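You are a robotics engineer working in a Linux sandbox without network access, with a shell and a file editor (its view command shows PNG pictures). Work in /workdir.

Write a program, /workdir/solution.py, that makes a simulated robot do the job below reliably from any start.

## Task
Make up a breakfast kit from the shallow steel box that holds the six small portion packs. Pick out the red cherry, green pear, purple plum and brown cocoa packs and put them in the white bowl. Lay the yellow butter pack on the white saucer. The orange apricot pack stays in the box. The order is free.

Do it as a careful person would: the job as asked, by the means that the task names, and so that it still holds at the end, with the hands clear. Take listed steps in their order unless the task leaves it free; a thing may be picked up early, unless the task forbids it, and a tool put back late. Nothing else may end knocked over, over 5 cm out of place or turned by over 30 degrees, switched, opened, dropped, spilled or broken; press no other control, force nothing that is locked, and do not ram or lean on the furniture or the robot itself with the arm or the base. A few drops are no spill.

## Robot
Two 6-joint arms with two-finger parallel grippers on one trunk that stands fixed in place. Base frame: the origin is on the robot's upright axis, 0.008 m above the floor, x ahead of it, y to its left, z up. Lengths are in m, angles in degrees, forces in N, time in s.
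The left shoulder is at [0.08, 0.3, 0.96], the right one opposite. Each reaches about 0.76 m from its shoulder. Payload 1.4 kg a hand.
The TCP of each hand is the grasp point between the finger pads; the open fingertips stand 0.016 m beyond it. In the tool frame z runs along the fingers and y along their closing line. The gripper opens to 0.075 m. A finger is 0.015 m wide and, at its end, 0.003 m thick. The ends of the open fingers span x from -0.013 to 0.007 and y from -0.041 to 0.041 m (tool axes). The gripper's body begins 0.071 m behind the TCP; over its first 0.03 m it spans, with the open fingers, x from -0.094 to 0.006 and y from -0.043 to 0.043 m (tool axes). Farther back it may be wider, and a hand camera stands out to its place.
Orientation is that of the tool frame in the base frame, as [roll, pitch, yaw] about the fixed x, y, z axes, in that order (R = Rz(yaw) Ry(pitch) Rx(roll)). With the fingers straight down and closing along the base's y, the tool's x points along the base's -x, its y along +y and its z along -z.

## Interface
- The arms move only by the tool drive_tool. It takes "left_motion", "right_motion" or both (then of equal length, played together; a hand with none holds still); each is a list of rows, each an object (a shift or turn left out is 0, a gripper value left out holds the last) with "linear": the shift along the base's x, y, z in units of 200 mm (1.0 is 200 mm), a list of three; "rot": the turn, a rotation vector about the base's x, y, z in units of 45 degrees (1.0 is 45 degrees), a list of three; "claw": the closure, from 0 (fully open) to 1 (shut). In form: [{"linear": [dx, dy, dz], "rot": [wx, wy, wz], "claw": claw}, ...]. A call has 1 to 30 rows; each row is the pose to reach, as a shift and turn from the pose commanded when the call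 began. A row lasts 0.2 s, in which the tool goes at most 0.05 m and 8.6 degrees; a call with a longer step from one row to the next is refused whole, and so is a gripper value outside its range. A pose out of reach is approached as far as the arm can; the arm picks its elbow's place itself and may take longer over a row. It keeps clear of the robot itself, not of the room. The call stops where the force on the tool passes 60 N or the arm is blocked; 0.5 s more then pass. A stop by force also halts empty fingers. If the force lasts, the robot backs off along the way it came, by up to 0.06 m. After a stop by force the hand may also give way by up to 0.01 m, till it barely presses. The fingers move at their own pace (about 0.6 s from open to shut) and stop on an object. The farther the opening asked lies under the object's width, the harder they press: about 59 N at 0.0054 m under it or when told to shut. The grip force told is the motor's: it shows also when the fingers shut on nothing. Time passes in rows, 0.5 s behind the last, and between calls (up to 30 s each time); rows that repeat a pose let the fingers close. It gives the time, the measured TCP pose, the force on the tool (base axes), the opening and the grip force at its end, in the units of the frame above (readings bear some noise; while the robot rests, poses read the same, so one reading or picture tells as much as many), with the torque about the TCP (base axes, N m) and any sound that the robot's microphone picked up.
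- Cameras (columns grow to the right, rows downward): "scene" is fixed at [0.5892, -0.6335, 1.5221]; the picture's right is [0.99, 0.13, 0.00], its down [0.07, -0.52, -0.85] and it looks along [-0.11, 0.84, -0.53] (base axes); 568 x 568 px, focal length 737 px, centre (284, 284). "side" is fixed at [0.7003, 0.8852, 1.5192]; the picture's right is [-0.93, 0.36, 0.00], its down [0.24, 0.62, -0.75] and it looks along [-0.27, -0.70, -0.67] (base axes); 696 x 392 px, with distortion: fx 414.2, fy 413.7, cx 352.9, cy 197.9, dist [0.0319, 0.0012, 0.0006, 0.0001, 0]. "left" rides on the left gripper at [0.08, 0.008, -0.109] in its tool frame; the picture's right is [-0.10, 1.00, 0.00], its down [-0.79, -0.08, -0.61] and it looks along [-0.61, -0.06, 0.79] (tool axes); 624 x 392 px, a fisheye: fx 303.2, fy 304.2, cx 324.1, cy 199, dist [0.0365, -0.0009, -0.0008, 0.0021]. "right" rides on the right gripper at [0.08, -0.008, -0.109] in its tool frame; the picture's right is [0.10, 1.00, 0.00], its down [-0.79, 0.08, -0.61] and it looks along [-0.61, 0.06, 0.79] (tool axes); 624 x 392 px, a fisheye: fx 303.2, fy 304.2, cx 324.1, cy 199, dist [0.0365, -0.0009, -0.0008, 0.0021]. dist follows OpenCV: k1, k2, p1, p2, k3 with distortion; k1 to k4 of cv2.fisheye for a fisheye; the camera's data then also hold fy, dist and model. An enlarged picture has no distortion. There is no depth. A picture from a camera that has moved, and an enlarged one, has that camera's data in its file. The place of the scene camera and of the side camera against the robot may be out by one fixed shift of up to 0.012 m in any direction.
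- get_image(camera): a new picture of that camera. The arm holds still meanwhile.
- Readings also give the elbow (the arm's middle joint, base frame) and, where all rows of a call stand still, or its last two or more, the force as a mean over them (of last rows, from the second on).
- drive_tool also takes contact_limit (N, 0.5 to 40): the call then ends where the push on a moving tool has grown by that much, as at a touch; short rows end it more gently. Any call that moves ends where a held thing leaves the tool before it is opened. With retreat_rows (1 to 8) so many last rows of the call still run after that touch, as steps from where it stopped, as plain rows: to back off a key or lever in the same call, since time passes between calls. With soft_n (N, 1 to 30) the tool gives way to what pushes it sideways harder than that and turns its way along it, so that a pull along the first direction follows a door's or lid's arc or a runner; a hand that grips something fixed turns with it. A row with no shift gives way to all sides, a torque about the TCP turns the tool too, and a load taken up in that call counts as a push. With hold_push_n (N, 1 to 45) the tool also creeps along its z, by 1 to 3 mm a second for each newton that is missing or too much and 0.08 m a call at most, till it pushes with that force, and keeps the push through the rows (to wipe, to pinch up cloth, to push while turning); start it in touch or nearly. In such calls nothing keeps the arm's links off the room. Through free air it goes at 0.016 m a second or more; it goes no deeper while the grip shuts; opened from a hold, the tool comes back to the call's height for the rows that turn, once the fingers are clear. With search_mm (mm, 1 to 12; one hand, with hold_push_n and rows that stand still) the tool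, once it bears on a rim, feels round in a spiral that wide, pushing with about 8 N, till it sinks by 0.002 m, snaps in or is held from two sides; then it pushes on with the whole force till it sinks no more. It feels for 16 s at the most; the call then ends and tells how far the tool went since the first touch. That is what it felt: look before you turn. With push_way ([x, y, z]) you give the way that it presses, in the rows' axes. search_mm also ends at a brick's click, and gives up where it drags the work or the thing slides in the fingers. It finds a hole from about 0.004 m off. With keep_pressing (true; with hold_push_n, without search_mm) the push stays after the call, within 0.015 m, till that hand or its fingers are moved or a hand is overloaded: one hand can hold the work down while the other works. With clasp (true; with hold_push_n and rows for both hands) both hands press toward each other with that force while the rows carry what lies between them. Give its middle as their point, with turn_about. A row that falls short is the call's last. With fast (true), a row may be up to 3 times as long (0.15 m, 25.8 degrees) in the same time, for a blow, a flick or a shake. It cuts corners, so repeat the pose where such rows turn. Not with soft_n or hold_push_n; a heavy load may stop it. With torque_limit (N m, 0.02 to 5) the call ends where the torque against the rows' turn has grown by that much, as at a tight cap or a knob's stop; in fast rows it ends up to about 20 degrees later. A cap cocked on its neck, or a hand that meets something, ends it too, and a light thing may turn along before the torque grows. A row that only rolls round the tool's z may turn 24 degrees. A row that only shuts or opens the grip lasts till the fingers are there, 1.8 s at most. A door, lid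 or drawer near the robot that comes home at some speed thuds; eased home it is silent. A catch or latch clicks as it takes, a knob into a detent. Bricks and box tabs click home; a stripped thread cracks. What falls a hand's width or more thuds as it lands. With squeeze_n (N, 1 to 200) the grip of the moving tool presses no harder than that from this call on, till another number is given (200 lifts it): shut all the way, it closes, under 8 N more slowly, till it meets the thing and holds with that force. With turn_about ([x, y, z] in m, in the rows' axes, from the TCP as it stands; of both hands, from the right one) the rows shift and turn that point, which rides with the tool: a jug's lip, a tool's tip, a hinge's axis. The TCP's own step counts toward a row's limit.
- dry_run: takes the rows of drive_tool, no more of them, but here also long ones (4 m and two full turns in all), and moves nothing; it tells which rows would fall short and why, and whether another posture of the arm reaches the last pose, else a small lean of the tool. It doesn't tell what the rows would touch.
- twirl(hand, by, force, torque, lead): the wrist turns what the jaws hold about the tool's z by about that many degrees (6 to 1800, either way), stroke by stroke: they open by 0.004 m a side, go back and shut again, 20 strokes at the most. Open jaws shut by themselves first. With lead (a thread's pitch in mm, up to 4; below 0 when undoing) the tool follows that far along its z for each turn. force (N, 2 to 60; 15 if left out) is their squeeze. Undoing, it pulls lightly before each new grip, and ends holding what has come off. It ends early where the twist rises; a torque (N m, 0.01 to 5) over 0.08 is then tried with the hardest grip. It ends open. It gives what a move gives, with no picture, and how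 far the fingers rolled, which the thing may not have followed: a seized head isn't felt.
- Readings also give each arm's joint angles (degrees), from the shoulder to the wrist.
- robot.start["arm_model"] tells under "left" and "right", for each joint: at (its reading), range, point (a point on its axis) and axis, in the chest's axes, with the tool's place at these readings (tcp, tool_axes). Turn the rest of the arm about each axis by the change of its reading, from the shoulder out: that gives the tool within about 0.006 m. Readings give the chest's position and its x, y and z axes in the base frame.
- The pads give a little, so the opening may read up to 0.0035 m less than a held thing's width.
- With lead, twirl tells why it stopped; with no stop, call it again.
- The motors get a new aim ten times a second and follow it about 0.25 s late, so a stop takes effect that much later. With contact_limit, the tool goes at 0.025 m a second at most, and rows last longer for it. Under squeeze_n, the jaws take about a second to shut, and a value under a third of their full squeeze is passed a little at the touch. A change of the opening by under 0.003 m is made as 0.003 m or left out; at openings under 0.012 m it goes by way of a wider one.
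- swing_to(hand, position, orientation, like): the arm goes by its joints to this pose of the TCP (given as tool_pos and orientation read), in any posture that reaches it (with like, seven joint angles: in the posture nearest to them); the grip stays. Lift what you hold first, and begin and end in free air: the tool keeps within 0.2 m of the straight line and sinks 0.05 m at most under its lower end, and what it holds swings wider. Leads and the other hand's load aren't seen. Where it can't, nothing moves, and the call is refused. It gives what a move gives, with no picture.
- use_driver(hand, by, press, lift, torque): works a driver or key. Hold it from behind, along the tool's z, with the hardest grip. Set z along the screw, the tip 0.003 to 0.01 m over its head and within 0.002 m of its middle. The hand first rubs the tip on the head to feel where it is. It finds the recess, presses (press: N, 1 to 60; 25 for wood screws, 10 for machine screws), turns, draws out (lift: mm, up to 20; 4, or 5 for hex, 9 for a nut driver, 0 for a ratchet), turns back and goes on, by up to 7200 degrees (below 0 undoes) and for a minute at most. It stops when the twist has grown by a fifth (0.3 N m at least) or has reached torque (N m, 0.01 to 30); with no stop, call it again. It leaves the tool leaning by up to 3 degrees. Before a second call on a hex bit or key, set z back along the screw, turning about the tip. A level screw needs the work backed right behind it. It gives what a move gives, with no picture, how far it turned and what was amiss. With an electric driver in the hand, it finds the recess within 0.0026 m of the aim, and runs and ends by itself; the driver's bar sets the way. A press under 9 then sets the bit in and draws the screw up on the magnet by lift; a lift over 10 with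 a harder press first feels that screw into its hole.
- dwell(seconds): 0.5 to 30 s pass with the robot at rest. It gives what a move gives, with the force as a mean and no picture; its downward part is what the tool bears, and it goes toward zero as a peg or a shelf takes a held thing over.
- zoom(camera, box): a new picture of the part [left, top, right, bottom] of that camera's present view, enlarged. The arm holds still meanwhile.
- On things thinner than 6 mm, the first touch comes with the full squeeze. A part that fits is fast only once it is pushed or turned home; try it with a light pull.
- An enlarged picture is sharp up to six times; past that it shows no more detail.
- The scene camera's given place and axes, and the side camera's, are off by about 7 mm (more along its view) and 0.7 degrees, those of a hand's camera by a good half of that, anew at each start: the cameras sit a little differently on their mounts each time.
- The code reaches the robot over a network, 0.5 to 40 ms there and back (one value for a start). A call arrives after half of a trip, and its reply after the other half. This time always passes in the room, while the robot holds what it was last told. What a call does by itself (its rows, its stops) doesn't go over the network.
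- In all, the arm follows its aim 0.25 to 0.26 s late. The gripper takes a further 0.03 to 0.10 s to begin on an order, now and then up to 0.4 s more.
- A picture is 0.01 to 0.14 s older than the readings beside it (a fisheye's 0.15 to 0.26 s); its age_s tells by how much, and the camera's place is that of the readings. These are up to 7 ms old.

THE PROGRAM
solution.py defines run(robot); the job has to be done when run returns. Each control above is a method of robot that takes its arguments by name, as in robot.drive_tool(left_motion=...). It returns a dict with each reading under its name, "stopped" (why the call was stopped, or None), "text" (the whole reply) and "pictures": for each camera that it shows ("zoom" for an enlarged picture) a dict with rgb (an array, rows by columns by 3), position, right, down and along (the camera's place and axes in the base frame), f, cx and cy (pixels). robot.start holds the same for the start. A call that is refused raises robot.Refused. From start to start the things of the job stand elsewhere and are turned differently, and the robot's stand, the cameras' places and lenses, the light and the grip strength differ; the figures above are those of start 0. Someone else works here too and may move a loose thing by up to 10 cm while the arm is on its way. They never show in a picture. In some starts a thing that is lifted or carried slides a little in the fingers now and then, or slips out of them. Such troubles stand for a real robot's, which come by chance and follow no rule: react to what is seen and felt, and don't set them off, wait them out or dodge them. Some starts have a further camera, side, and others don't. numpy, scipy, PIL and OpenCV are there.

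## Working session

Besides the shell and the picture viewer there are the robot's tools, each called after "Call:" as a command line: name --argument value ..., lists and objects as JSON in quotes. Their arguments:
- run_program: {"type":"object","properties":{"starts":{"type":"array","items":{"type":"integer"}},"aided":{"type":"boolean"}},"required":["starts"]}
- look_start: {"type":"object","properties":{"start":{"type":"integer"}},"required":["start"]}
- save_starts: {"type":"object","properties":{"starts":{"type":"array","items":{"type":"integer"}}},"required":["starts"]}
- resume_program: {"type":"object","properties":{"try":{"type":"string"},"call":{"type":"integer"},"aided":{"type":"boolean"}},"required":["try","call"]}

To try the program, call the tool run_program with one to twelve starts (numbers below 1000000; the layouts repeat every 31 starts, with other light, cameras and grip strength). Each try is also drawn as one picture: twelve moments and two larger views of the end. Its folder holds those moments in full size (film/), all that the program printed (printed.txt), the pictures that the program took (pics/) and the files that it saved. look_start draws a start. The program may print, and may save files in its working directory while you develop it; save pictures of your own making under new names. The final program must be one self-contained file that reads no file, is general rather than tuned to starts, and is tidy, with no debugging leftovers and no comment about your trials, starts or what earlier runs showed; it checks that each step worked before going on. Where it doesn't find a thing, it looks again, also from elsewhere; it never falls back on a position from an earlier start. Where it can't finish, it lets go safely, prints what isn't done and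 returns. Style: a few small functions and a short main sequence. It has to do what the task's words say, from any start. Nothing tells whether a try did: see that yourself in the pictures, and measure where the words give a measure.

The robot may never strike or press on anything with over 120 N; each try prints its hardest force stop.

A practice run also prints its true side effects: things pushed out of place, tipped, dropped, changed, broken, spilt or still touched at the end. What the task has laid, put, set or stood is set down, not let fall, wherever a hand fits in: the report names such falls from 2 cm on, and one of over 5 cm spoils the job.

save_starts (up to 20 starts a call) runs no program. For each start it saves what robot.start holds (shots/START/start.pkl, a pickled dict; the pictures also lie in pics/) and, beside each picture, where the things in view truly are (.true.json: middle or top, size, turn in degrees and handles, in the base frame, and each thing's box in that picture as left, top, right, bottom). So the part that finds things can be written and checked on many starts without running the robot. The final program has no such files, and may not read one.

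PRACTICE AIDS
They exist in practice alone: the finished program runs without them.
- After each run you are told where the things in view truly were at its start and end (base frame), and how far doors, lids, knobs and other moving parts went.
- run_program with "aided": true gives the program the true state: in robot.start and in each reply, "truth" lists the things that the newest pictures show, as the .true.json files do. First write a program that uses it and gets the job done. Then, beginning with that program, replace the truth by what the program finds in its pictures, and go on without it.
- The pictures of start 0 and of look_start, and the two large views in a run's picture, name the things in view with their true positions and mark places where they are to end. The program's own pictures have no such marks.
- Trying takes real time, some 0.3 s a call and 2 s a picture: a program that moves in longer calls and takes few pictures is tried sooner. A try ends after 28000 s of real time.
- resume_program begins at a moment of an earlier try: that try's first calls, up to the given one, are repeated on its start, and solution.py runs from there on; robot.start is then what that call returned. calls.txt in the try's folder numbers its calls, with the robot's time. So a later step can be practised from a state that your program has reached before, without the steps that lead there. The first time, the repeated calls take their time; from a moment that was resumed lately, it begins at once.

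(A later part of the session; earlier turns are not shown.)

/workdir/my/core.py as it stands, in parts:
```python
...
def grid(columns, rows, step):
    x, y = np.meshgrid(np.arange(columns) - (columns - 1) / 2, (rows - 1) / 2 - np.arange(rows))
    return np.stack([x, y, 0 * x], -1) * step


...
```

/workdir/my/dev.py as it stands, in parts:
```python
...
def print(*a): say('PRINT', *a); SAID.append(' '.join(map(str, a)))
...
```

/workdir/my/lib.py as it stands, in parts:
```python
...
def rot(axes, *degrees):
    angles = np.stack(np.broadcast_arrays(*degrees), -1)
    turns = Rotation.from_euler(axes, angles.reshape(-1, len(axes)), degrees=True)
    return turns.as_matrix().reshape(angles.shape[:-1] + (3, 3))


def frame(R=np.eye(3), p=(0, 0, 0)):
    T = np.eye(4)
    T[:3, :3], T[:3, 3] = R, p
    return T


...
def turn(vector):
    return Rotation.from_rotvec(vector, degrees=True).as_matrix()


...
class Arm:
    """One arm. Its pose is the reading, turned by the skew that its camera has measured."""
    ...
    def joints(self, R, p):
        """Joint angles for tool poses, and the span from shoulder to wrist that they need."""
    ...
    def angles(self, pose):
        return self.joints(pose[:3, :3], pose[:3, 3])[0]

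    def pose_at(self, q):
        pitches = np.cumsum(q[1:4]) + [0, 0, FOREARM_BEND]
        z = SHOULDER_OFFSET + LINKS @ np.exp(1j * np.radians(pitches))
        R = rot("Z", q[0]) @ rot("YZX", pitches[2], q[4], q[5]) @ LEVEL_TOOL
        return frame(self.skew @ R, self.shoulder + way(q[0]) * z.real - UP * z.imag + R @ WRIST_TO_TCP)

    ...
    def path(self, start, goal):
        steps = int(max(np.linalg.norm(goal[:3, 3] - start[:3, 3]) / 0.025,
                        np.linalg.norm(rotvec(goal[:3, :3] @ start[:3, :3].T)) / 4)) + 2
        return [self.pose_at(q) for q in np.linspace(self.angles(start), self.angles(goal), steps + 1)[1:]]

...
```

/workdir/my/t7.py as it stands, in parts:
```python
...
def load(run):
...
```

View /workdir/start0/pics/000_scene.png

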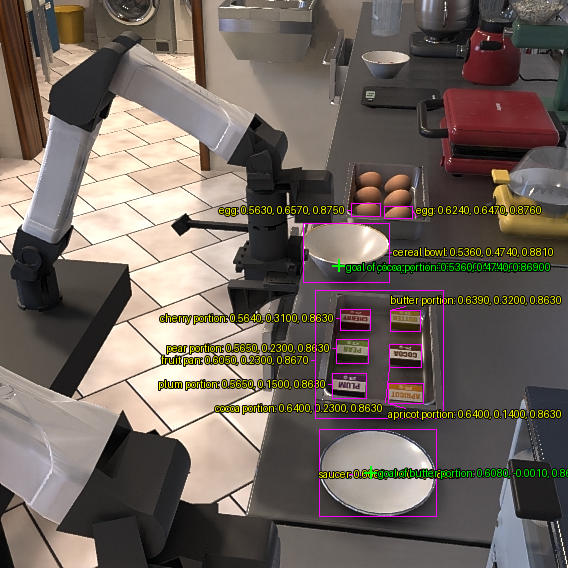

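Call:
run_program --starts '[2,9,23,24,27]' --aided true

```text
start 2: the program ran to its end; ended at 167 s after 121 calls; force stops 0; side effects: none; picture: runs/012_start2/film.png
truly, at the start (base frame, m): cherry portion middle [0.584, 0.285, 0.879], turned 174.0 degrees; cereal bowl middle [0.562, 0.453, 0.897], turned -83.0 degrees; pear portion middle [0.576, 0.205, 0.879], turned 174.0 degrees; plum portion middle [0.568, 0.126, 0.879], turned 174.0 degrees; cocoa portion middle [0.651, 0.198, 0.879], turned 174.0 degrees; butter portion middle [0.66, 0.287, 0.879], turned 174.0 degrees; saucer middle [0.613, -0.023, 0.877], turned -98.0 degrees; probe thermometer middle [0.509, -0.348, 0.878], turned -96.0 degrees; probe thermometer switch middle [0.472, -0.453, 0.876], turned to -0.0 degrees (shut 0.0, open 44.0); fruit pan middle [0.616, 0.201, 0.882], turned -96.0 degrees; ice maker switch middle [0.669, -0.226, 0.948], turned to -0.0 degrees (shut 0.0, open 44.0); salad counter top drawer middle [0.617, -0.362, 0.685], slid to 0.0 (shut 0.0, open 0.46); apricot portion middle [0.642, 0.108, 0.879], turned 174.0 degrees; blending pot middle [0.561, -0.627, 0.923], turned 174.0 degrees; plate warmer door middle [0.488, 0.217, 0.505], turned to 0.0 degrees (shut 0.0, open 100.0); egg middle [0.619, 0.631, 0.89], turned 179.0 degrees
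truly, at the end (base frame, m): cherry portion middle [0.646, 0.422, 0.889], turned -173.0 degrees; cereal bowl middle [0.646, 0.405, 0.897], turned -83.0 degrees; pear portion middle [0.649, 0.388, 0.889], turned -175.0 degrees; plum portion middle [0.639, 0.422, 0.903], turned 173.0 degrees; cocoa portion middle [0.634, 0.384, 0.903], turned 159.0 degrees; butter portion middle [0.609, -0.022, 0.883], turned 147.0 degrees; saucer middle [0.613, -0.023, 0.877], turned -98.0 degrees; probe thermometer middle [0.509, -0.348, 0.878], turned -96.0 degrees; probe thermometer switch middle [0.472, -0.453, 0.876], turned to -0.0 degrees (shut 0.0, open 44.0); fruit pan middle [0.616, 0.202, 0.882], turned -96.0 degrees; ice maker switch middle [0.669, -0.226, 0.948], turned to -0.0 degrees (shut 0.0, open 44.0); salad counter top drawer middle [0.617, -0.362, 0.685], slid to 0.0 (shut 0.0, open 0.46); apricot portion middle [0.642, 0.109, 0.879], turned 174.0 degrees; blending pot middle [0.561, -0.627, 0.923], turned 174.0 degrees; egg middle [0.619, 0.631, 0.89], turned 179.0 degrees; egg middle [0.678, 0.615, 0.891], turned 174.0 degrees
truly, parts that move: probe thermometer switch turns from 0 (shut) to 44 (open) degrees: -0 at the start, -0 to -0 on the way, -0 at the end; ice maker switch turns from 0 (shut) to 44 (open) degrees: -0 at the start, -0 to -0 on the way, -0 at the end; salad counter top drawer slides from 0 (shut) to 460 (open) mm: 0 at the start, 0 to 0 on the way, 0 at the end; plate warmer door turns from 0 (shut) to 100 (open) degrees: 0 at the start, 0 to 0 on the way, 0 at the end; plate warmer dial turns from 0 (shut) to 180 (open) degrees: 0 at the start, 0 to 0 on the way, 0 at the end; ice maker lid turns from 0 (shut) to 100 (open) degrees: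 -0 at the start, -0 to -0 on the way, -0 at the end
 1 ['done']

start 9: the program ran to its end; ended at 163 s after 119 calls; force stops 0; side effects: none; picture: runs/012_start9/film.png
truly, at the start (base frame, m): cherry portion middle [0.591, 0.212, 0.875], turned 175.0 degrees; cereal bowl middle [0.586, 0.368, 0.893], turned 73.0 degrees; pear portion middle [0.583, 0.132, 0.875], turned 175.0 degrees; plum portion middle [0.575, 0.053, 0.875], turned 175.0 degrees; cocoa portion middle [0.658, 0.125, 0.875], turned 175.0 degrees; butter portion middle [0.666, 0.215, 0.875], turned 175.0 degrees; saucer middle [0.605, -0.113, 0.874], turned 89.0 degrees; probe thermometer middle [0.518, -0.421, 0.875], turned -95.0 degrees; probe thermometer switch middle [0.482, -0.526, 0.873], turned to -0.0 degrees (shut 0.0, open 44.0); fruit pan middle [0.623, 0.129, 0.879], turned -95.0 degrees; ice maker switch middle [0.678, -0.299, 0.944], turned to -0.0 degrees (shut 0.0, open 44.0); salad counter top drawer middle [0.626, -0.434, 0.681], slid to 0.0 (shut 0.0, open 0.46); egg middle [0.624, 0.558, 0.887], turned 179.0 degrees; apricot portion middle [0.649, 0.036, 0.875], turned 175.0 degrees; egg middle [0.684, 0.542, 0.888], turned 174.0 degrees; egg middle [0.632, 0.633, 0.887], turned 179.0 degrees
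truly, at the end (base frame, m): cherry portion middle [0.584, 0.385, 0.886], turned -172.0 degrees; cereal bowl middle [0.585, 0.368, 0.893], turned 73.0 degrees; pear portion middle [0.588, 0.349, 0.891], turned -172.0 degrees; plum portion middle [0.573, 0.383, 0.9], turned -171.0 degrees; cocoa portion middle [0.587, 0.34, 0.904], turned -176.0 degrees; butter portion middle [0.603, -0.111, 0.88], turned 142.0 degrees; saucer middle [0.605, -0.113, 0.874], turned 89.0 degrees; probe thermometer middle [0.518, -0.421, 0.875], turned -95.0 degrees; probe thermometer switch middle [0.482, -0.526, 0.873], turned to -0.0 degrees (shut 0.0, open 44.0); ice maker switch middle [0.678, -0.299, 0.944], turned to -0.0 degrees (shut 0.0, open 44.0); fruit pan middle [0.63, 0.129, 0.879], turned -98.0 degrees; salad counter top drawer middle [0.626, -0.434, 0.681], slid to 0.0 (shut 0.0, open 0.46); egg middle [0.624, 0.558, 0.887], turned 179.0 degrees; apricot portion middle [0.652, 0.035, 0.875], turned 172.0 degrees; egg middle [0.684, 0.542, 0.888], turned 174.0 degrees; egg middle [0.632, 0.633, 0.887], turned 179.0 degrees
truly, parts that move: probe thermometer switch turns from 0 (shut) to 44 (open) degrees: -0 at the start, -0 to -0 on the way, -0 at the end; ice maker switch turns from 0 (shut) to 44 (open) degrees: -0 at the start, -0 to -0 on the way, -0 at the end; salad counter top drawer slides from 0 (shut) to 460 (open) mm: 0 at the start, 0 to 0 on the way, 0 at the end; plate warmer door turns from 0 (shut) to 100 (open) degrees: 0 at the start, 0 to 0 on the way, 0 at the end; plate warmer dial turns from 0 (shut) to 180 (open) degrees: 0 at the start, 0 to 0 on the way, 0 at the end; ice maker lid turns from 0 (shut) to 100 (open) degrees: -0 at the start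, -0 to -0 on the way, -0 at the end
 1 ['done']

start 23: the program ran to its end; ended at 187 s after 135 calls; force stops 0; side effects: none; picture: runs/012_start23/film.png
truly, at the start (base frame, m): cherry portion middle [0.577, 0.3, 0.869], turned 176.0 degrees; cereal bowl middle [0.575, 0.456, 0.887], turned 73.0 degrees; pear portion middle [0.571, 0.22, 0.869], turned 176.0 degrees; plum portion middle [0.565, 0.14, 0.869], turned 176.0 degrees; cocoa portion middle [0.646, 0.214, 0.869], turned 176.0 degrees; butter portion middle [0.653, 0.304, 0.869], turned 176.0 degrees; saucer middle [0.57, -0.007, 0.868], turned 3.0 degrees; probe thermometer middle [0.518, -0.335, 0.869], turned -94.0 degrees; probe thermometer switch middle [0.484, -0.441, 0.867], turned to -0.0 degrees (shut 0.0, open 44.0); fruit pan middle [0.611, 0.217, 0.873], turned -94.0 degrees; apricot portion middle [0.639, 0.124, 0.869], turned 176.0 degrees; ice maker switch middle [0.675, -0.209, 0.938], turned to -0.0 degrees (shut 0.0, open 44.0); salad counter top drawer middle [0.626, -0.346, 0.675], slid to 0.0 (shut 0.0, open 0.46); blending pot middle [0.577, -0.613, 0.913], turned 176.0 degrees; egg middle [0.604, 0.646, 0.881], turned 180.0 degrees; plate warmer door middle [0.483, 0.229, 0.496], turned to 0.0 degrees (shut 0.0, open 100.0)
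truly, at the end (base frame, m): cherry portion middle [0.568, 0.473, 0.879], turned -161.0 degrees; cereal bowl middle [0.575, 0.457, 0.887], turned 73.0 degrees; pear portion middle [0.575, 0.437, 0.887], turned -173.0 degrees; plum portion middle [0.569, 0.483, 0.894], turned -166.0 degrees; cocoa portion middle [0.582, 0.428, 0.898], turned -164.0 degrees; butter portion middle [0.568, -0.008, 0.875], turned 147.0 degrees; saucer middle [0.57, -0.007, 0.868], turned 3.0 degrees; probe thermometer middle [0.518, -0.335, 0.869], turned -94.0 degrees; probe thermometer switch middle [0.484, -0.441, 0.867], turned to -0.0 degrees (shut 0.0, open 44.0); fruit pan middle [0.611, 0.217, 0.873], turned -94.0 degrees; ice maker switch middle [0.675, -0.209, 0.938], turned to -0.0 degrees (shut 0.0, open 44.0); salad counter top drawer middle [0.626, -0.346, 0.675], slid to 0.0 (shut 0.0, open 0.46); apricot portion middle [0.64, 0.125, 0.869], turned 176.0 degrees; blending pot middle [0.577, -0.613, 0.913], turned 176.0 degrees; egg middle [0.604, 0.646, 0.881], turned 180.0 degrees; egg middle [0.664, 0.631, 0.882], turned 175.0 degrees
truly, parts that move: probe thermometer switch turns from 0 (shut) to 44 (open) degrees: -0 at the start, -0 to -0 on the way, -0 at the end; ice maker switch turns from 0 (shut) to 44 (open) degrees: -0 at the start, -0 to -0 on the way, -0 at the end; salad counter top drawer slides from 0 (shut) to 460 (open) mm: 0 at the start, 0 to 0 on the way, 0 at the end; plate warmer door turns from 0 (shut) to 100 (open) degrees: 0 at the start, 0 to 0 on the way, 0 at the end; salad counter middle drawer slides from 0 (shut) to 460 (open) mm: 82.7 at the start, 82.7 to 82.7 on the way, 82.7 at the end; plate warmer dial turns from 0 (shut) to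 180 (open) degrees: 0 at the start, 0 to 0 on the way, 0 at the end; ice maker lid turns from 0 (shut) to 100 (open) degrees: -0 at the start, -0 to -0 on the way, -0 at the end
plum: the fingers didn't get hold of it 2 ['done']

start 24: the program ran to its end; ended at 198 s after 133 calls; force stops 0; side effects: none; picture: runs/012_start24/film.png
truly, at the start (base frame, m): cherry portion middle [0.604, 0.472, 0.878], turned -175.0 degrees; cereal bowl middle [0.685, 0.658, 0.896], turned 97.0 degrees; pear portion middle [0.612, 0.392, 0.878], turned -175.0 degrees; plum portion middle [0.619, 0.313, 0.878], turned -175.0 degrees; cocoa portion middle [0.686, 0.399, 0.878], turned -175.0 degrees; butter portion middle [0.678, 0.489, 0.878], turned -175.0 degrees; saucer middle [0.656, 0.155, 0.877], turned 26.0 degrees; probe thermometer middle [0.652, -0.164, 0.878], turned -85.0 degrees; blending pot middle [0.758, -0.427, 0.922], turned -175.0 degrees; egg middle [0.572, 0.818, 0.89], turned -170.0 degrees; salad counter top drawer middle [0.761, -0.156, 0.684], slid to 0.0 (shut 0.0, open 0.46)
truly, at the end (base frame, m): cherry portion middle [0.694, 0.669, 0.888], turned -148.0 degrees; cereal bowl middle [0.681, 0.661, 0.896], turned 94.0 degrees; pear portion middle [0.665, 0.65, 0.897], turned -148.0 degrees; plum portion middle [0.664, 0.681, 0.897], turned -144.0 degrees; cocoa portion middle [0.658, 0.643, 0.909], turned -144.0 degrees; butter portion middle [0.644, 0.156, 0.884], turned 166.0 degrees; saucer middle [0.656, 0.155, 0.877], turned 26.0 degrees; probe thermometer switch middle [0.637, -0.273, 0.875], turned to -0.0 degrees (shut 0.0, open 44.0); probe thermometer middle [0.652, -0.164, 0.878], turned -85.0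 degrees; blending pot middle [0.758, -0.427, 0.922], turned -175.0 degrees; egg middle [0.572, 0.818, 0.89], turned -170.0 degrees; salad counter top drawer middle [0.761, -0.156, 0.684], slid to 0.0 (shut 0.0, open 0.46)
truly, parts that move: salad counter top drawer slides from 0 (shut) to 460 (open) mm: 0 at the start, 0 to 0 on the way, 0 at the end; plate warmer dial turns from 0 (shut) to 180 (open) degrees: 0 at the start, 0 to 0 on the way, 0 at the end; plate warmer door turns from 0 (shut) to 100 (open) degrees: 0 at the start, 0 to 0 on the way, 0 at the end; egg boiler switch turns from 0 (shut) to 44 (open) degrees: -0 at the start, -0 to -0 on the way, -0 at the end; ice maker switch turns from 0 (shut) to 44 (open) degrees: -0 at the start, -0 to -0 on the way, -0 at the end; probe thermometer switch turns from 0 (shut) to 44 (open) degrees: -0 at the start, -0 to -0 on the way, -0 at the end; ice maker lid turns from 0 (shut) to 100 (open) degrees: -0 at the start, -0 to -0 on the way, -0 at the end
butter: the fingers didn't get hold of it 2 ['done']

start 27: the program ran to its end; ended at 165 s after 120 calls; force stops 0; side effects: none; picture: runs/012_start27/film.png
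truly, at the start (base frame, m): cherry portion middle [0.571, 0.287, 0.878], turned 179.0 degrees; cereal bowl middle [0.667, 0.427, 0.895], turned 2.0 degrees; pear portion middle [0.569, 0.207, 0.878], turned 179.0 degrees; plum portion middle [0.567, 0.127, 0.878], turned 179.0 degrees; cocoa portion middle [0.644, 0.205, 0.878], turned 179.0 degrees; butter portion middle [0.646, 0.295, 0.878], turned 179.0 degrees; saucer middle [0.591, -0.019, 0.876], turned 6.0 degrees; probe thermometer middle [0.542, -0.35, 0.877], turned -91.0 degrees; probe thermometer switch middle [0.514, -0.457, 0.875], turned to -0.0 degrees (shut 0.0, open 44.0); fruit pan middle [0.609, 0.206, 0.881], turned -91.0 degrees; apricot portion middle [0.642, 0.115, 0.878], turned 179.0 degrees; ice maker switch middle [0.693, -0.216, 0.946], turned to -0.0 degrees (shut 0.0, open 44.0); salad counter top drawer middle [0.651, -0.355, 0.684], slid to 0.0 (shut 0.0, open 0.46); egg middle [0.581, 0.635, 0.889], turned -177.0 degrees; blending pot middle [0.615, -0.624, 0.921], turned 179.0 degrees; plate warmer door middle [0.48, 0.212, 0.504], turned to 0.0 degrees (shut 0.0, open 100.0)
truly, at the end (base frame, m): cherry portion middle [0.664, 0.448, 0.888], turned -165.0 degrees; cereal bowl middle [0.668, 0.43, 0.895], turned 1.0 degrees; pear portion middle [0.672, 0.412, 0.888], turned -163.0 degrees; plum portion middle [0.666, 0.453, 0.902], turned -152.0 degrees; cocoa portion middle [0.646, 0.416, 0.908], turned 176.0 degrees; butter portion middle [0.593, -0.021, 0.882], turned 148.0 degrees; saucer middle [0.591, -0.019, 0.876], turned 6.0 degrees; probe thermometer middle [0.542, -0.35, 0.877], turned -91.0 degrees; probe thermometer switch middle [0.514, -0.457, 0.875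], turned to -0.0 degrees (shut 0.0, open 44.0); fruit pan middle [0.609, 0.206, 0.881], turned -91.0 degrees; ice maker switch middle [0.693, -0.216, 0.946], turned to -0.0 degrees (shut 0.0, open 44.0); apricot portion middle [0.642, 0.116, 0.878], turned 179.0 degrees; salad counter top drawer middle [0.651, -0.355, 0.684], slid to 0.0 (shut 0.0, open 0.46); blending pot middle [0.615, -0.624, 0.921], turned 179.0 degrees; egg middle [0.581, 0.635, 0.889], turned -177.0 degrees; egg middle [0.641, 0.623, 0.89], turned 178.0 degrees
truly, parts that move: probe thermometer switch turns from 0 (shut) to 44 (open) degrees: -0 at the start, -0 to -0 on the way, -0 at the end; ice maker switch turns from 0 (shut) to 44 (open) degrees: -0 at the start, -0 to -0 on the way, -0 at the end; salad counter top drawer slides from 0 (shut) to 460 (open) mm: 0 at the start, 0 to 0 on the way, 0 at the end; plate warmer door turns from 0 (shut) to 100 (open) degrees: 0 at the start, 0 to 0 on the way, 0 at the end; egg boiler switch turns from 0 (shut) to 44 (open) degrees: -0 at the start, -0 to -0 on the way, -0 at the end; plate warmer dial turns from 0 (shut) to 180 (open) degrees: 0 at the start, 0 to 0 on the way, 0 at the end; ice maker lid turns from 0 (shut) to 100 (open) degrees: -0 at the start, -0 to -0 on the way, -0 at the end
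 1 ['done']
```

```bash
cd /workdir && cat > my/t26.py <<'E'
import pickle,glob,sys,numpy as np
sys.path.insert(0,'/workdir/my')
from lib import *
np.set_printoptions(precision=2,suppress=True,linewidth=200)
class R: pass
def series(run):
    RAW=pickle.load(open(f'/workdir/runs/{run}/raw.pkl','rb'))
    hand=[k for k in RAW[-1][1] if 'motion' in k][0].split('_')[0]
    r=R(); r.start=RAW[0][2]; arm=Arm(r,hand)
    cmd=frame(rot('xyz',180,0,180),[0.4,0.3 if hand=='left' else -0.3,0.9]); out=[]
    for n,kw,rd in RAW[1:]:
        if hand+'_motion' not in kw: continue
        rows=kw[hand+'_motion']; q0=arm.angles(arm.pose)
        C=[frame(turn(np.array(x['rot'])*45)@cmd[:3,:3],cmd[:3,3]+np.array(x['linear'])*0.2) for x in rows]
        cmd=C[-1]; arm.reading=rd
        out.append(dict(n=n,C=C,cmd=cmd,pose=arm.pose,q0=q0,q=arm.angles(arm.pose),qc=arm.angles(cmd),span=arm.joints(cmd[:3,:3],cmd[:3,3])[1],rd=rd,qr=np.array(rd[hand+'_joint angles']),F=rd[hand+'_wrist_force']))
    return arm,out
if __name__=='__main__':
    arm,S=series(sys.argv[1])
    print(S[3]['rd']['text'][:700])
    for s in S[int(sys.argv[2]):int(sys.argv[3])]:
        print(s['n'],len(s['C']),np.round((s['cmd']-s['pose'])[:3,3]*1000),'e',s['qc']-s['q'],'dq',np.round(s['q']-s['q0'],1),'%.3f'%s['span'],s['F'][2])
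E
python3 my/t26.py 012_start2 0 36
```

```text
t: 12.9
left_tool_pos: [0.5536, 0.2811, 0.97]
left_orientation: [180.0, 22.0, 177.8]
left_wrist_force: [6.7, 0.0, 2.0]
left_moment: [-0.01, 0.06, -0.01]
left_grip_width: 0.075
left_gripper_force: 0.1
left_joint angles: [2.2, 42.6, 0.0, 48.6, 66.9, 90.0, 0.0]
left_elbow: [0.2579, 0.292, 1.1542]
right_tool_pos: [0.3974, -0.3029, 0.8839]
right_orientation: [-179.6, 0.1, 179.9]
right_wrist_force: [-0.9, 1.2, -0.6]
right_moment: [0.03, -0.03, -0.02]
right_grip_width: 0.075
right_gripper_force: 0.0
right_joint angles: [-0.3, 26.8, 0.0, 93.4, 59.7, 90.4, -0.2]
right_elbow: [0.1992, -0.3011, 1.1958]
left joints allow a turn about the tool's z of: [120.0, -120.0]
chest position: [-0.0, 0.0, 0.9601]
c
5 6 [ 4.  3. 21.] e [ 0.29  0.23 -5.35  3.87  0.4  -0.31] dq [ -0.1  -2.1 -17.8  20.1   0.    0. ] 0.455 -2.6
6 10 [ 5. -1. 12.] e [-0.08  3.98 -9.69  5.81  0.51 -0.62] dq [ -9.9  10.3 -25.  -13.9   0.4  -0.3] 0.502 0.7
8 12 [ 6.  3. 14.] e [  0.06   8.7  -19.57  11.14   0.32  -0.51] dq [27.1  8.6 -8.8  6.2  0.9  0.1] 0.515 -1.9
10 9 [ 4.  2. 20.] e [ 0.29  2.83 -9.59  6.23  0.15 -0.54] dq [-19.1  -0.9   6.9  -5.7  -0.9  -0.1] 0.504 2.0
12 3 [ 4.  7. 12.] e [  0.65   5.86 -13.74   8.05   0.37   0.14] dq [  0.3  11.7 -21.1  12.6   0.3   1.8] 0.523 -0.1
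13 4 [3. 4. 8.] e [  0.44   4.45 -10.39   6.43   0.04  -0.05] dq [  0.1   0.6   9.8 -11.   -0.3   0.3] 0.513 0.7
15 3 [ 5.  3. 23.] e [ 0.15  1.63 -8.06  5.13  0.69 -0.52] dq [-0.2 -1.1  4.9 -3.4  0.4 -0.4] 0.508 1.5
16 3 [ 4.  4. 21.] e [ 0.3   0.54 -5.58  4.06  0.49  0.09] dq [ 0.  -0.9  6.2 -5.8  0.3  0.1] 0.500 1.1
17 8 [ 5.  4. 20.] e [ 0.36  0.97 -6.22  4.38  0.34 -0.04] dq [-0.1 -0.4  0.6 -0.3  0.2  0.1] 0.500 -0.1
18 3 [ 3.  3. 13.] e [ 0.37  3.55 -9.69  6.38  0.1  -0.46] dq [ 0.3  1.9 -7.7  6.4 -0.6 -0.3] 0.510 -2.3
19 5 [ 4.  3. 28.] e [  0.35   5.9  -17.72  10.26   0.09  -0.49] dq [ 0.  -1.7 -9.9 11.9 -0.   0. ] 0.522 -1.3
20 10 [ 5.  5. 14.] e [  0.26   6.94 -16.27   9.08   0.32  -0.25] dq [20.2  0.5 -1.5 -0.3  0.8  0.4] 0.522 -5.0
22 7 [ 7.  2. 21.] e [  0.06   7.61 -19.15  10.63  -0.02  -0.62] dq [ -6.9   2.3   2.9 -20.4  -1.2  -0.3] 0.521 -1.5
24 4 [ 6.  2. 26.] e [-0.05  2.4  -9.87  6.12  0.45 -0.16] dq [ -0.4  -4.2  13.7 -12.3   0.2   0.4] 0.506 0.9
25 4 [3. 1. 9.] e [-0.08  2.12 -6.24  4.64  0.45 -0.54] dq [-0.1  1.   4.4 -4.5  0.  -0.4] 0.498 -1.0
26 8 [ 3. -0.  9.] e [-0.16  2.18 -6.23  4.57  0.5  -0.61] dq [ 0.1 -0.1 -0.   0.1 -0.   0.1] 0.498 0.8
27 4 [ 4.  1. 12.] e [ -0.03   4.56 -11.45   7.31   0.39  -0.58] dq [-0.1  0.9 -9.   7.8  0.1 -0. ] 0.511 -2.3
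28 4 [ 5.  1. 11.] e [ -0.03   7.73 -17.47  10.16   0.39  -0.58] dq [ -0.    2.2 -10.8   8.6   0.   -0. ] 0.522 -2.7
29 6 [ 2.  3. 23.] e [  0.18   7.54 -19.48  11.65   0.48  -0.6 ] dq [-2.1 -8.9  2.  11.6  1.  -1.4] 0.523 -0.8
32 3 [ 1.  5. 24.] e [  0.44   7.87 -20.4   11.72   0.49  -0.54] dq [ 0.5 -0.8  0.9 -0.4  0.1 -0.1] 0.521 4.7
34 10 [ 4. -0. 20.] e [  0.02   3.39 -10.62   6.69   0.24  -0.54] dq [-20.1  -2.1  12.1   2.2  -0.5  -0.1] 0.507 2.9
36 5 [ 5.  1. 12.] e [ 0.14  3.61 -9.3   5.77  0.45 -0.41] dq [-1.   1.8  0.5 -7.9  3.9 -6.8] 0.505 -4.1
37 3 [ 5.  3. 23.] e [ 0.47  0.83 -6.47  4.42 -0.25 -0.03] dq [ 0.2 -2.3  8.  -6.4 -0.2  0.3] 0.493 2.0
39 4 [ 4.  3. 21.] e [ 0.46 -0.43 -3.77  3.02 -0.02 -0.58] dq [ 0.1 -1.3 10.  -9.3 -0.5 -0.6] 0.473 1.4
40 3 [1. 4. 5.] e [ 0.4   0.77 -2.66  2.81  0.24  0.  ] dq [-0.1  0.4  4.4 -5.2  0.5  0. ] 0.462 1.9
41 8 [2. 4. 8.] e [ 0.33  0.78 -3.27  3.24  0.5  -0.04] dq [ 0.1 -0.   0.6 -0.4 -0.3  0. ] 0.462 1.2
42 3 [ 7.  4. 29.] e [ 0.5  -0.41 -5.4   3.95  0.31 -0.26] dq [-0.  -0.2 -4.4  5.6  0.2 -0.1] 0.475 -2.5
43 5 [ 5.  4. 12.] e [ 0.46  3.24 -8.54  5.64  0.28 -0.15] dq [  0.    0.6 -14.4  13.2   0.   -0.1] 0.500 -0.1
44 10 [ 4.  0. 14.] e [ -0.07   5.83 -14.25   8.19   0.25  -0.44] dq [ 19.9  14.8 -23.1   0.3  -3.3   6.1] 0.521 -3.2
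46 4 [ 5.  1. 24.] e [ -0.13   2.8  -10.42   6.63   0.75  -0.96] dq [ -1.   -5.3  16.8 -11.3   0.5  -0.5] 0.508 3.1
47 3 [4. 6. 8.] e [ 0.35  2.9  -7.28  4.69  0.54 -0.26] dq [ 0.3  0.5  3.1 -3.5  0.1 -0. ] 0.502 1.6
48 8 [5. 5. 9.] e [ 0.33  2.99 -7.76  4.98  0.45 -0.28] dq [ 0.  -0.1  0.5 -0.3  0.1  0. ] 0.502 2.2
49 4 [ 3.  5. 11.] e [  0.36   7.31 -16.79   9.7    0.44  -0.42] dq [ -0.    2.6 -12.3   9.5   0.    0.1] 0.516 -2.0
50 3 [ 4.  5. 15.] e [  0.3    7.21 -17.36   9.86   0.49  -0.46] dq [ 0.1  0.4 -4.9  5.  -0.   0. ] 0.521 -3.4
51 5 [ 4.  5. 17.] e [  0.45   7.02 -17.11   9.84   0.01  -0.11] dq [ 1.7 -7.5 -0.2  8.3 -1.2  1. ] 0.523 -1.2
54 3 [ 5.  7. 11.] e [  0.55   6.3  -14.2    7.87   0.15   0.02] dq [ 0.2  3.7 -2.9  2.5  0.5  0.3] 0.523 -3.1
```

```bash
cd /workdir && cat > my/t27.py <<'E'
from t26 import *
from scipy.optimize import least_squares
def fit(run):
    arm,S=series(run)
    def E(x):
        return np.array([arm.angles(frame(s['cmd'][:3,:3]@turn(x[3:]),s['cmd'][:3,3]+x[:3]/1000))-s['q'] for s in S])
    r=least_squares(lambda x:E(x).ravel(),[-4,-3,-15,0,0,0],loss='soft_l1',f_scale=1,diff_step=None)
    return arm,S,r.x,E(r.x)
if __name__=='__main__':
    arm,S,x,e=fit(sys.argv[1]); print(x, e.std(0))
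    for s,ee in list(zip(S,e))[int(sys.argv[2]):int(sys.argv[3])]:
        print(s['n'],len(s['C']),np.round((s['cmd']-s['pose'])[:3,3]*1000+x[:3]),'e',ee[1:4],'dq',np.round(s['q']-s['q0'],1)[1:4],'q',np.round(s['q'][1:4],1),'qr',s['qr'][[1,3,4]],s['F'])
E
cd my; python3 t27.py 012_start2 0 45
```

```text
[ -4.27  -3.36 -16.72   0.5    0.38   0.55] [0.17 0.83 1.01 0.65 0.25 0.24]
5 6 [-0. -1.  4.] e [-0.92  0.19 -0.14] dq [ -2.1 -17.8  20.1] q [-65.4  61.8  80.2] qr [24.6 75.5 80.1] [-0.8, 1.4, -2.6]
6 10 [ 1. -4. -4.] e [ 0.8  -0.4   0.08] dq [ 10.3 -25.  -13.9] q [-55.1  36.8  66.3] qr [34.9 50.6 66.3] [-1.0, 0.4, 0.7]
8 12 [ 2. -1. -3.] e [ 1.45 -2.    1.2 ] dq [ 8.6 -8.8  6.2] q [-46.5  28.   72.5] qr [43.5 41.8 72.5] [-6.3, -2.3, -1.9]
10 9 [-1. -1.  3.] e [-0.23 -0.33  0.41] dq [-0.9  6.9 -5.7] q [-47.4  34.9  66.8] qr [42.6 48.6 66.9] [6.7, 0.0, 2.0]
12 3 [ 0.  3. -5.] e [ 0.48  0.25 -0.17] dq [ 11.7 -21.1  12.6] q [-35.7  13.7  79.4] qr [54.6 26.8 79.8] [-0.7, -0.2, -0.1]
13 4 [-2.  1. -9.] e [ 0.25  1.47 -0.83] dq [  0.6   9.8 -11. ] q [-35.1  23.6  68.4] qr [54.8 37.5 68.3] [-2.5, -0.4, 0.7]
15 3 [ 0. -0.  6.] e [-1.24  1.09 -0.76] dq [-1.1  4.9 -3.4] q [-36.2  28.5  65. ] qr [53.8 42.3 64.9] [7.5, -0.6, 1.5]
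16 3 [-0.  1.  4.] e [-1.04  1.05 -0.59] dq [-0.9  6.2 -5.8] q [-37.1  34.7  59.2] qr [52.9 48.5 59.2] [6.4, 0.1, 1.1]
17 8 [0. 1. 3.] e [-0.61  0.4  -0.27] dq [-0.4  0.6 -0.3] q [-37.5  35.4  58.9] qr [52.5 49.  59. ] [-3.6, 1.6, -0.1]
18 3 [-1. -0. -4.] e [0.44 0.   0.19] dq [ 1.9 -7.7  6.4] q [-35.6  27.7  65.2] qr [54.4 41.4 65.2] [-7.4, 0.1, -2.3]
19 5 [-0. -1. 12.] e [-0.74 -1.22  0.79] dq [-1.7 -9.9 11.9] q [-37.3  17.7  77.1] qr [52.5 31.8 76.9] [1.3, -0.3, -1.3]
20 10 [ 1.  2. -3.] e [ 0.56 -0.34 -0.07] dq [ 0.5 -1.5 -0.3] q [-36.8  16.3  76.9] qr [53.2 30.  76.9] [-12.4, -4.5, -5.0]
22 7 [ 3. -2.  4.] e [ 0.78 -2.23  0.94] dq [  2.3   2.9 -20.4] q [-34.6  19.2  56.4] qr [55.5 32.8 56.5] [-2.3, -0.7, -1.5]
24 4 [ 2. -1. 10.] e [-0.5  -0.86  0.41] dq [ -4.2  13.7 -12.3] q [-38.8  32.8  44.1] qr [51.1 46.9 43.9] [9.0, 2.1, 0.9]
25 4 [-1. -3. -7.] e [0.6  0.2  0.11] dq [ 1.   4.4 -4.5] q [-37.8  37.2  39.7] qr [52.2 51.1 39.6] [-9.7, -1.6, -1.0]
26 8 [-1. -3. -8.] e [0.65 0.22 0.04] dq [-0.1 -0.   0.1] q [-37.8  37.2  39.7] qr [52.1 51.2 39.6] [2.4, 0.8, 0.8]
27 4 [-0. -2. -5.] e [ 0.78 -0.6   0.64] dq [ 0.9 -9.   7.8] q [-36.9  28.2  47.6] qr [53.1 42.1 47.5] [-8.3, -0.4, -2.3]
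28 4 [ 1. -2. -6.] e [ 1.48 -1.77  1.1 ] dq [  2.2 -10.8   8.6] q [-34.7  17.5  56.1] qr [55.4 31.2 56.2] [-6.7, -1.3, -2.7]
29 6 [-3. -0.  6.] e [ 0.43 -2.37  2.04] dq [-8.9  2.  11.6] q [-43.6  19.5  67.7] qr [46.6 33.  67.9] [2.4, 1.2, -0.8]
32 3 [-3.  2.  7.] e [-0.65 -0.43  0.66] dq [-0.8  0.9 -0.4] q [-44.4  20.4  67.3] qr [45.6 34.1 67.4] [12.4, 1.2, 4.7]
34 10 [-1. -4.  3.] e [ 0.06 -0.76  0.55] dq [-2.1 12.1  2.2] q [-46.5  32.5  69.5] qr [43.5 46.3 69.4] [8.6, -1.1, 2.9]
36 5 [ 1. -2. -5.] e [ 0.8  -0.45  0.06] dq [ 1.8  0.5 -7.9] q [-44.7  33.1  61.6] qr [45.1 47.1 61.5] [-13.6, 2.2, -4.1]
37 3 [ 0. -1.  7.] e [-0.84  0.13 -0.17] dq [-2.3  8.  -6.4] q [-47.   41.1  55.3] qr [42.9 54.9 55.3] [7.2, -1.5, 2.0]
39 4 [-0. -0.  5.] e [-1.01  0.9  -0.74] dq [-1.3 10.  -9.3] q [-48.3  51.1  46. ] qr [41.7 64.8 46.1] [5.2, -1.4, 1.4]
40 3 [ -4.   1. -12.] e [ 0.76  1.08 -0.57] dq [ 0.4  4.4 -5.2] q [-48.   55.5  40.8] qr [42.  69.4 40.7] [-1.1, 0.3, 1.9]
41 8 [-3.  1. -9.] e [ 0.78  0.47 -0.15] dq [-0.   0.6 -0.4] q [-48.   56.1  40.3] qr [42.  69.9 40.3] [-3.2, 0.4, 1.2]
42 3 [ 3.  1. 12.] e [-1.05 -0.62  0.17] dq [-0.2 -4.4  5.6] q [-48.2  51.8  45.9] qr [41.9 65.5 45.9] [3.1, -1.2, -2.5]
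43 5 [ 1.  1. -5.] e [ 0.95 -0.73  0.47] dq [  0.6 -14.4  13.2] q [-47.5  37.4  59.1] qr [42.4 51.3 59. ] [0.1, -0.1, -0.1]
44 10 [ 0. -3. -3.] e [-0.53  1.71 -1.03] dq [ 14.8 -23.1   0.3] q [-32.8  14.2  59.4] qr [57.  28.4 59.2] [-10.0, -2.5, -3.2]
46 4 [ 1. -3.  8.] e [-0.41 -0.76  0.54] dq [ -5.3  16.8 -11.3] q [-38.   31.1  48.1] qr [52.1 44.7 48.3] [12.4, 1.4, 3.1]
47 3 [-0.  2. -9.] e [ 0.91  0.08 -0.3 ] dq [ 0.5  3.1 -3.5] q [-37.5  34.1  44.6] qr [52.4 48.  44.6] [1.0, 0.0, 1.6]
48 8 [ 0.  2. -7.] e [ 0.99 -0.4  -0.01] dq [-0.1  0.5 -0.3] q [-37.6  34.6  44.3] qr [52.4 48.5 44.2] [1.2, 1.0, 2.2]
49 4 [-1.  2. -6.] e [ 0.34  0.52 -0.27] dq [  2.6 -12.3   9.5] q [-35.   22.3  53.8] qr [55.  36.  53.8] [-6.9, -1.2, -2.0]
50 3 [ 0.  1. -1.] e [ 0.18 -0.04 -0.05] dq [ 0.4 -4.9  5. ] q [-34.6  17.4  58.8] qr [55.3 31.3 58.7] [-6.2, -1.1, -3.4]
51 5 [-1.  2.  1.] e [ 0.33 -0.84  0.64] dq [-7.5 -0.2  8.3] q [-42.1  17.1  67.1] qr [48.  30.8 67.2] [-3.5, -0.7, -1.2]
54 3 [ 1.  3. -6.] e [ 0.19  1.04 -0.87] dq [ 3.7 -2.9  2.5] q [-38.3  14.2  69.6] qr [51.7 28.  69.5] [-7.0, -1.7, -3.1]
56 13 [-2. -1.  3.] e [-0.67  0.51 -0.16] dq [-6.3 17.1 -5. ] q [-44.6  31.3  64.6] qr [45.3 45.2 64.5] [1.1, 0.1, -0.5]
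58 6 [-2. -1. -4.] e [0.36 0.   0.39] dq [ 5.7 -9.7  3.3] q [-38.9  21.6  67.9] qr [51.  35.6 67.8] [10.6, -3.9, 3.7]
59 3 [-1. -2.  5.] e [-0.31 -0.56  0.42] dq [-4.1 12.4 -8.7] q [-43.   34.   59.2] qr [47.  47.7 59.3] [6.9, -2.9, 1.3]
61 4 [ 0. -1.  6.] e [-0.56 -0.22  0.22] dq [-1.1 10.  -9.5] q [-44.1  44.   49.8] qr [45.9 57.7 49.9] [7.7, -1.7, 1.0]
62 3 [-2. -1. -8.] e [ 0.84 -0.04  0.18] dq [ 0.1  4.6 -4.9] q [-44.   48.6  44.9] qr [46.  62.4 44.8] [2.0, -0.6, 1.6]
63 8 [-2. -1. -7.] e [ 0.83 -0.07  0.22] dq [ 0.  0. -0.] q [-44.   48.6  44.8] qr [46.  62.4 44.8] [0.8, -0.2, 1.3]
64 3 [ 0. -1.  8.] e [-0.84 -0.05  0.05] dq [ 0.1 -5.6  5.8] q [-43.9  43.   50.6] qr [46.  56.8 50.5] [-2.1, 0.3, -2.1]
65 5 [ 1. -0. -3.] e [ 1.   -1.21  0.67] dq [  2.2 -14.7  12.9] q [-41.8  28.3  63.5] qr [48.3 41.9 63.5] [-10.8, 5.2, -3.4]
66 15 [ 2. -1.  2.] e [ 0.77 -1.72  0.67] dq [  8.4 -11.9  -6.5] q [-33.4  16.3  57. ] qr [56.7 29.8 57.1] [-1.9, -0.5, -1.0]
```

```bash
cd /workdir/my && cat > t28.py <<'E'
from t27 import *
ALL=[]
for run in sys.argv[1:]:
    arm,S,x,e=fit(run); D=pickle.load(open(f'/workdir/runs/{run}/drv.pkl','rb'))
    lead=np.cumsum([d[3] for d in D],0); assert len(D)==len(S)
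    r=np.array([(s['cmd']-arm.pose_at(s['q']+l))[:3,3]*1000 for s,l in zip(S,lead)])
    st=pickle.load(open(f'/workdir/runs/{run}/raw.pkl','rb'))[0][2]
    print(run,'cmd0',np.array([400,300,900])-np.median(r,0),'start',np.array(st[arm.hand+'_tool_pos'])*1000)
    print(' '.join('%d'%v for v in np.round(r[:,2]-np.median(r[:,2]))))
    short=np.array([len(s['C'])<=5 for s in S])
    for g in (1,0.5,0.3,0.15,0.05):
        h=np.median(r,0); err=[]
        for v in r: err.append(v-h); h=h+g*(v-h)
        err=np.array(err); print('  g',g,'rms',np.sqrt((err**2).mean(0)),'short',np.sqrt((err[short]**2).mean(0)),'max',np.abs(err[short]).max(0))
    ALL.append((r,lead,e,S))
pickle.dump(ALL,open('/tmp/all.pkl','wb'))
E
python3 t28.py 012_start2 012_start9 012_start23 012_start24 012_start27
```

```text
012_start2 cmd0 [395.76 297.33 882.92] start [396.5 297.9 884.9]
-3 -1 1 -1 -1 0 1 -1 -2 0 2 1 14 4 3 2 0 -1 2 2 -1 4 2 0 -3 0 3 -1 1 2 1 3 -1 4 -9 -1 -2 1 0 1 0 0 -2 1 6 2 -2 -2 -2 -2 -4 0 -5 8 -1 1 -1 0 4 -1 0 2 2 2 -2 -8 7 4 2 1 -2 -4 -4 3 3 -7 3 -4 -3 -1 -2 4 -1 -2
  g 1 rms [1.83 1.49 4.57] short [1.7  1.24 4.49] max [ 3.89  3.94 13.28]
  g 0.5 rms [1.55 1.26 3.75] short [1.4 0.9 3.4] max [ 3.75  2.19 11.59]
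  g 0.3 rms [1.47 1.22 3.54] short [1.3  0.85 3.09] max [ 3.95  1.8  10.84]
  g 0.15 rms [1.43 1.21 3.41] short [1.23 0.84 2.86] max [ 4.27  2.03 10.5 ]
  g 0.05 rms [1.41 1.19 3.33] short [1.19 0.83 2.71] max [ 4.62  2.13 10.18]
012_start9 cmd0 [395.83 297.18 883.29] start [396.6 296.9 885.6]
-3 -1 -1 -2 0 2 1 0 2 1 -1 -6 -10 -8 -7 -1 -2 0 -1 -2 2 -1 -1 0 0 4 2 2 1 1 2 0 -1 -2 -2 -5 2 -1 1 -1 1 3 1 0 0 0 1 -3 -2 0 -1 -2 6 -9 -7 -7 -6 7 1 1 2 2 2 -3 0 2 3 8 2 -12 -12 -12 6 1 10 7 -2 1 0 0 0 0 -2
  g 1 rms [2.21 1.3  4.38] short [2.56 1.12 4.98] max [11.5   2.21 17.98]
  g 0.5 rms [2.09 1.17 4.25] short [2.27 1.05 4.79] max [ 9.18  2.66 16.16]
  g 0.3 rms [2.09 1.15 4.27] short [2.09 1.05 4.67] max [ 9.45  2.71 15.54]
  g 0.15 rms [2.1  1.14 4.24] short [1.93 1.04 4.48] max [ 9.7   2.97 14.24]
  g 0.05 rms [2.07 1.12 4.16] short [1.8  1.02 4.28] max [ 9.58  3.   12.75]
012_start23 cmd0 [396.68 299.54 883.36] start [397.2 299.2 884.6]
-3 0 0 -1 4 0 1 -1 0 0 0 6 0 0 1 1 -2 -1 1 1 1 1 -1 0 0 1 1 3 2 0 0 -3 -2 0 1 8 0 -2 -1 3 7 12 1 1 0 -6 0 1 8 9 1 0 -2 -2 -5 0 0 1 1 -2 5 -1 -1 0 -4 2 0 0 1 0 1 2 -2 -2 -1 0 0 2 2 3 -4 1 -5 -1 2 0 8 4 -2 -1 -1 -2 2 1 -2
  g 1 rms [1.49 1.47 3.46] short [1.49 1.34 3.57] max [ 5.55  3.8  10.54]
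  g 0.5 rms [1.24 1.22 3.18] short [1.26 1.07 3.3 ] max [4.38 2.65 8.01]
  g 0.3 rms [1.19 1.18 3.1 ] short [1.2  1.03 3.23] max [3.81 2.35 9.36]
  g 0.15 rms [1.17 1.19 3.  ] short [1.18 1.05 3.14] max [ 3.23  2.47 10.39]
  g 0.05 rms [1.17 1.23 2.93] short [1.18 1.11 3.08] max [ 3.22  2.45 11.15]
012_start24 cmd0 [187.52 626.8  879.06] start [188.3 626.8 882.1]
-4 -4 -13 1 0 -3 2 -1 1 2 1 -3 5 0 -1 -8 -3 -9 -2 -1 -2 -1 0 -1 -1 4 0 1 4 9 6 4 -11 -2 -11 5 9 -1 1 0 2 2 -1 -4 5 -5 -5 -5 -3 0 -2 5 5 7 4 4 4 1 2 11 5 8 8 -2 -4 0 -3 5 0 0 13 3 3 -5 -4 2 -16 -4 2 2 0 0 -3 2 3 3 0 1 -3 -5 -4 3 -2
  g 1 rms [1.82 1.24 5.76] short [1.57 1.28 5.54] max [ 6.45  3.38 15.73]
  g 0.5 rms [1.55 1.05 5.  ] short [1.3  1.1  4.85] max [ 4.18  2.96 15.49]
  g 0.3 rms [1.48 1.01 4.9 ] short [1.22 1.05 4.7 ] max [ 3.27  2.78 14.83]
  g 0.15 rms [1.43 0.98 4.85] short [1.16 1.   4.53] max [ 2.77  2.54 13.08]
  g 0.05 rms [1.39 0.97 4.82] short [1.13 0.98 4.38] max [ 2.77  2.29 11.46]
012_start27 cmd0 [397.32 297.69 884.75] start [398.1 297.7 886.2]
-2 -1 -2 0 0 3 0 0 0 4 1 0 5 3 3 -2 -3 2 -7 1 -1 -1 1 0 2 2 0 -1 5 4 3 -2 -2 -6 0 0 2 0 0 0 0 0 0 -1 5 1 1 -2 -1 -6 5 -2 7 -2 4 3 5 -2 -1 -3 3 -1 0 -1 -2 -7 1 -1 0 3 4 1 2 -4 0 -2 4 -3 -1 -2 -2 4 1 -1
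  g 1 rms [1.33 1.4  3.88] short [1.32 1.5  4.27] max [ 4.51  5.25 11.19]
  g 0.5 rms [1.14 1.27 3.13] short [1.13 1.46 3.5 ] max [3.49 4.85 8.17]
  g 0.3 rms [1.1  1.25 2.98] short [1.09 1.44 3.32] max [3.58 3.97 7.96]
  g 0.15 rms [1.06 1.25 2.88] short [1.06 1.41 3.19] max [3.59 4.2  8.2 ]
  g 0.05 rms [1.04 1.24 2.79] short [1.03 1.37 3.05] max [3.52 4.57 7.93]
```

```bash
cd /workdir/my && cat > t29.py <<'E'
import pickle,numpy as np,matplotlib; matplotlib.use('Agg')
import matplotlib.pyplot as plt
ALL=pickle.load(open('/tmp/all.pkl','rb'))
fig,ax=plt.subplots(2,3,figsize=(13,7))
for k,(r,lead,e,S) in enumerate(ALL):
    dq=np.array([s['q']-s['q0'] for s in S]); q=np.array([s['q'] for s in S]); n=np.array([len(s['C']) for s in S])
    z=np.array([(s['cmd']-s['pose'])[2,3]*1000 for s in S])-np.median(r[:,2]); rz=r[:,2]-np.median(r[:,2])
    m=n!=8
    a=ax.flat[k]; a.scatter(np.arcsinh(dq[m,1]*2),z[m],c=lead[m,1],s=np.where(n[m]<=5,14,50),cmap='coolwarm',edgecolors=np.where(lead[m,2]>0,'k','none')); a.grid()
plt.tight_layout(); plt.savefig('a.png',dpi=80)
E
python3 t29.py
```

```text
Traceback (most recent call last):
  File "/workdir/my/t29.py", line 1, in <module>
    import pickle,numpy as np,matplotlib; matplotlib.use('Agg')
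    ^^^^^^^^^^^^^^^^^^^^^^^^^^^^^^^^^^^^
ModuleNotFoundError: No module named 'matplotlib'
```

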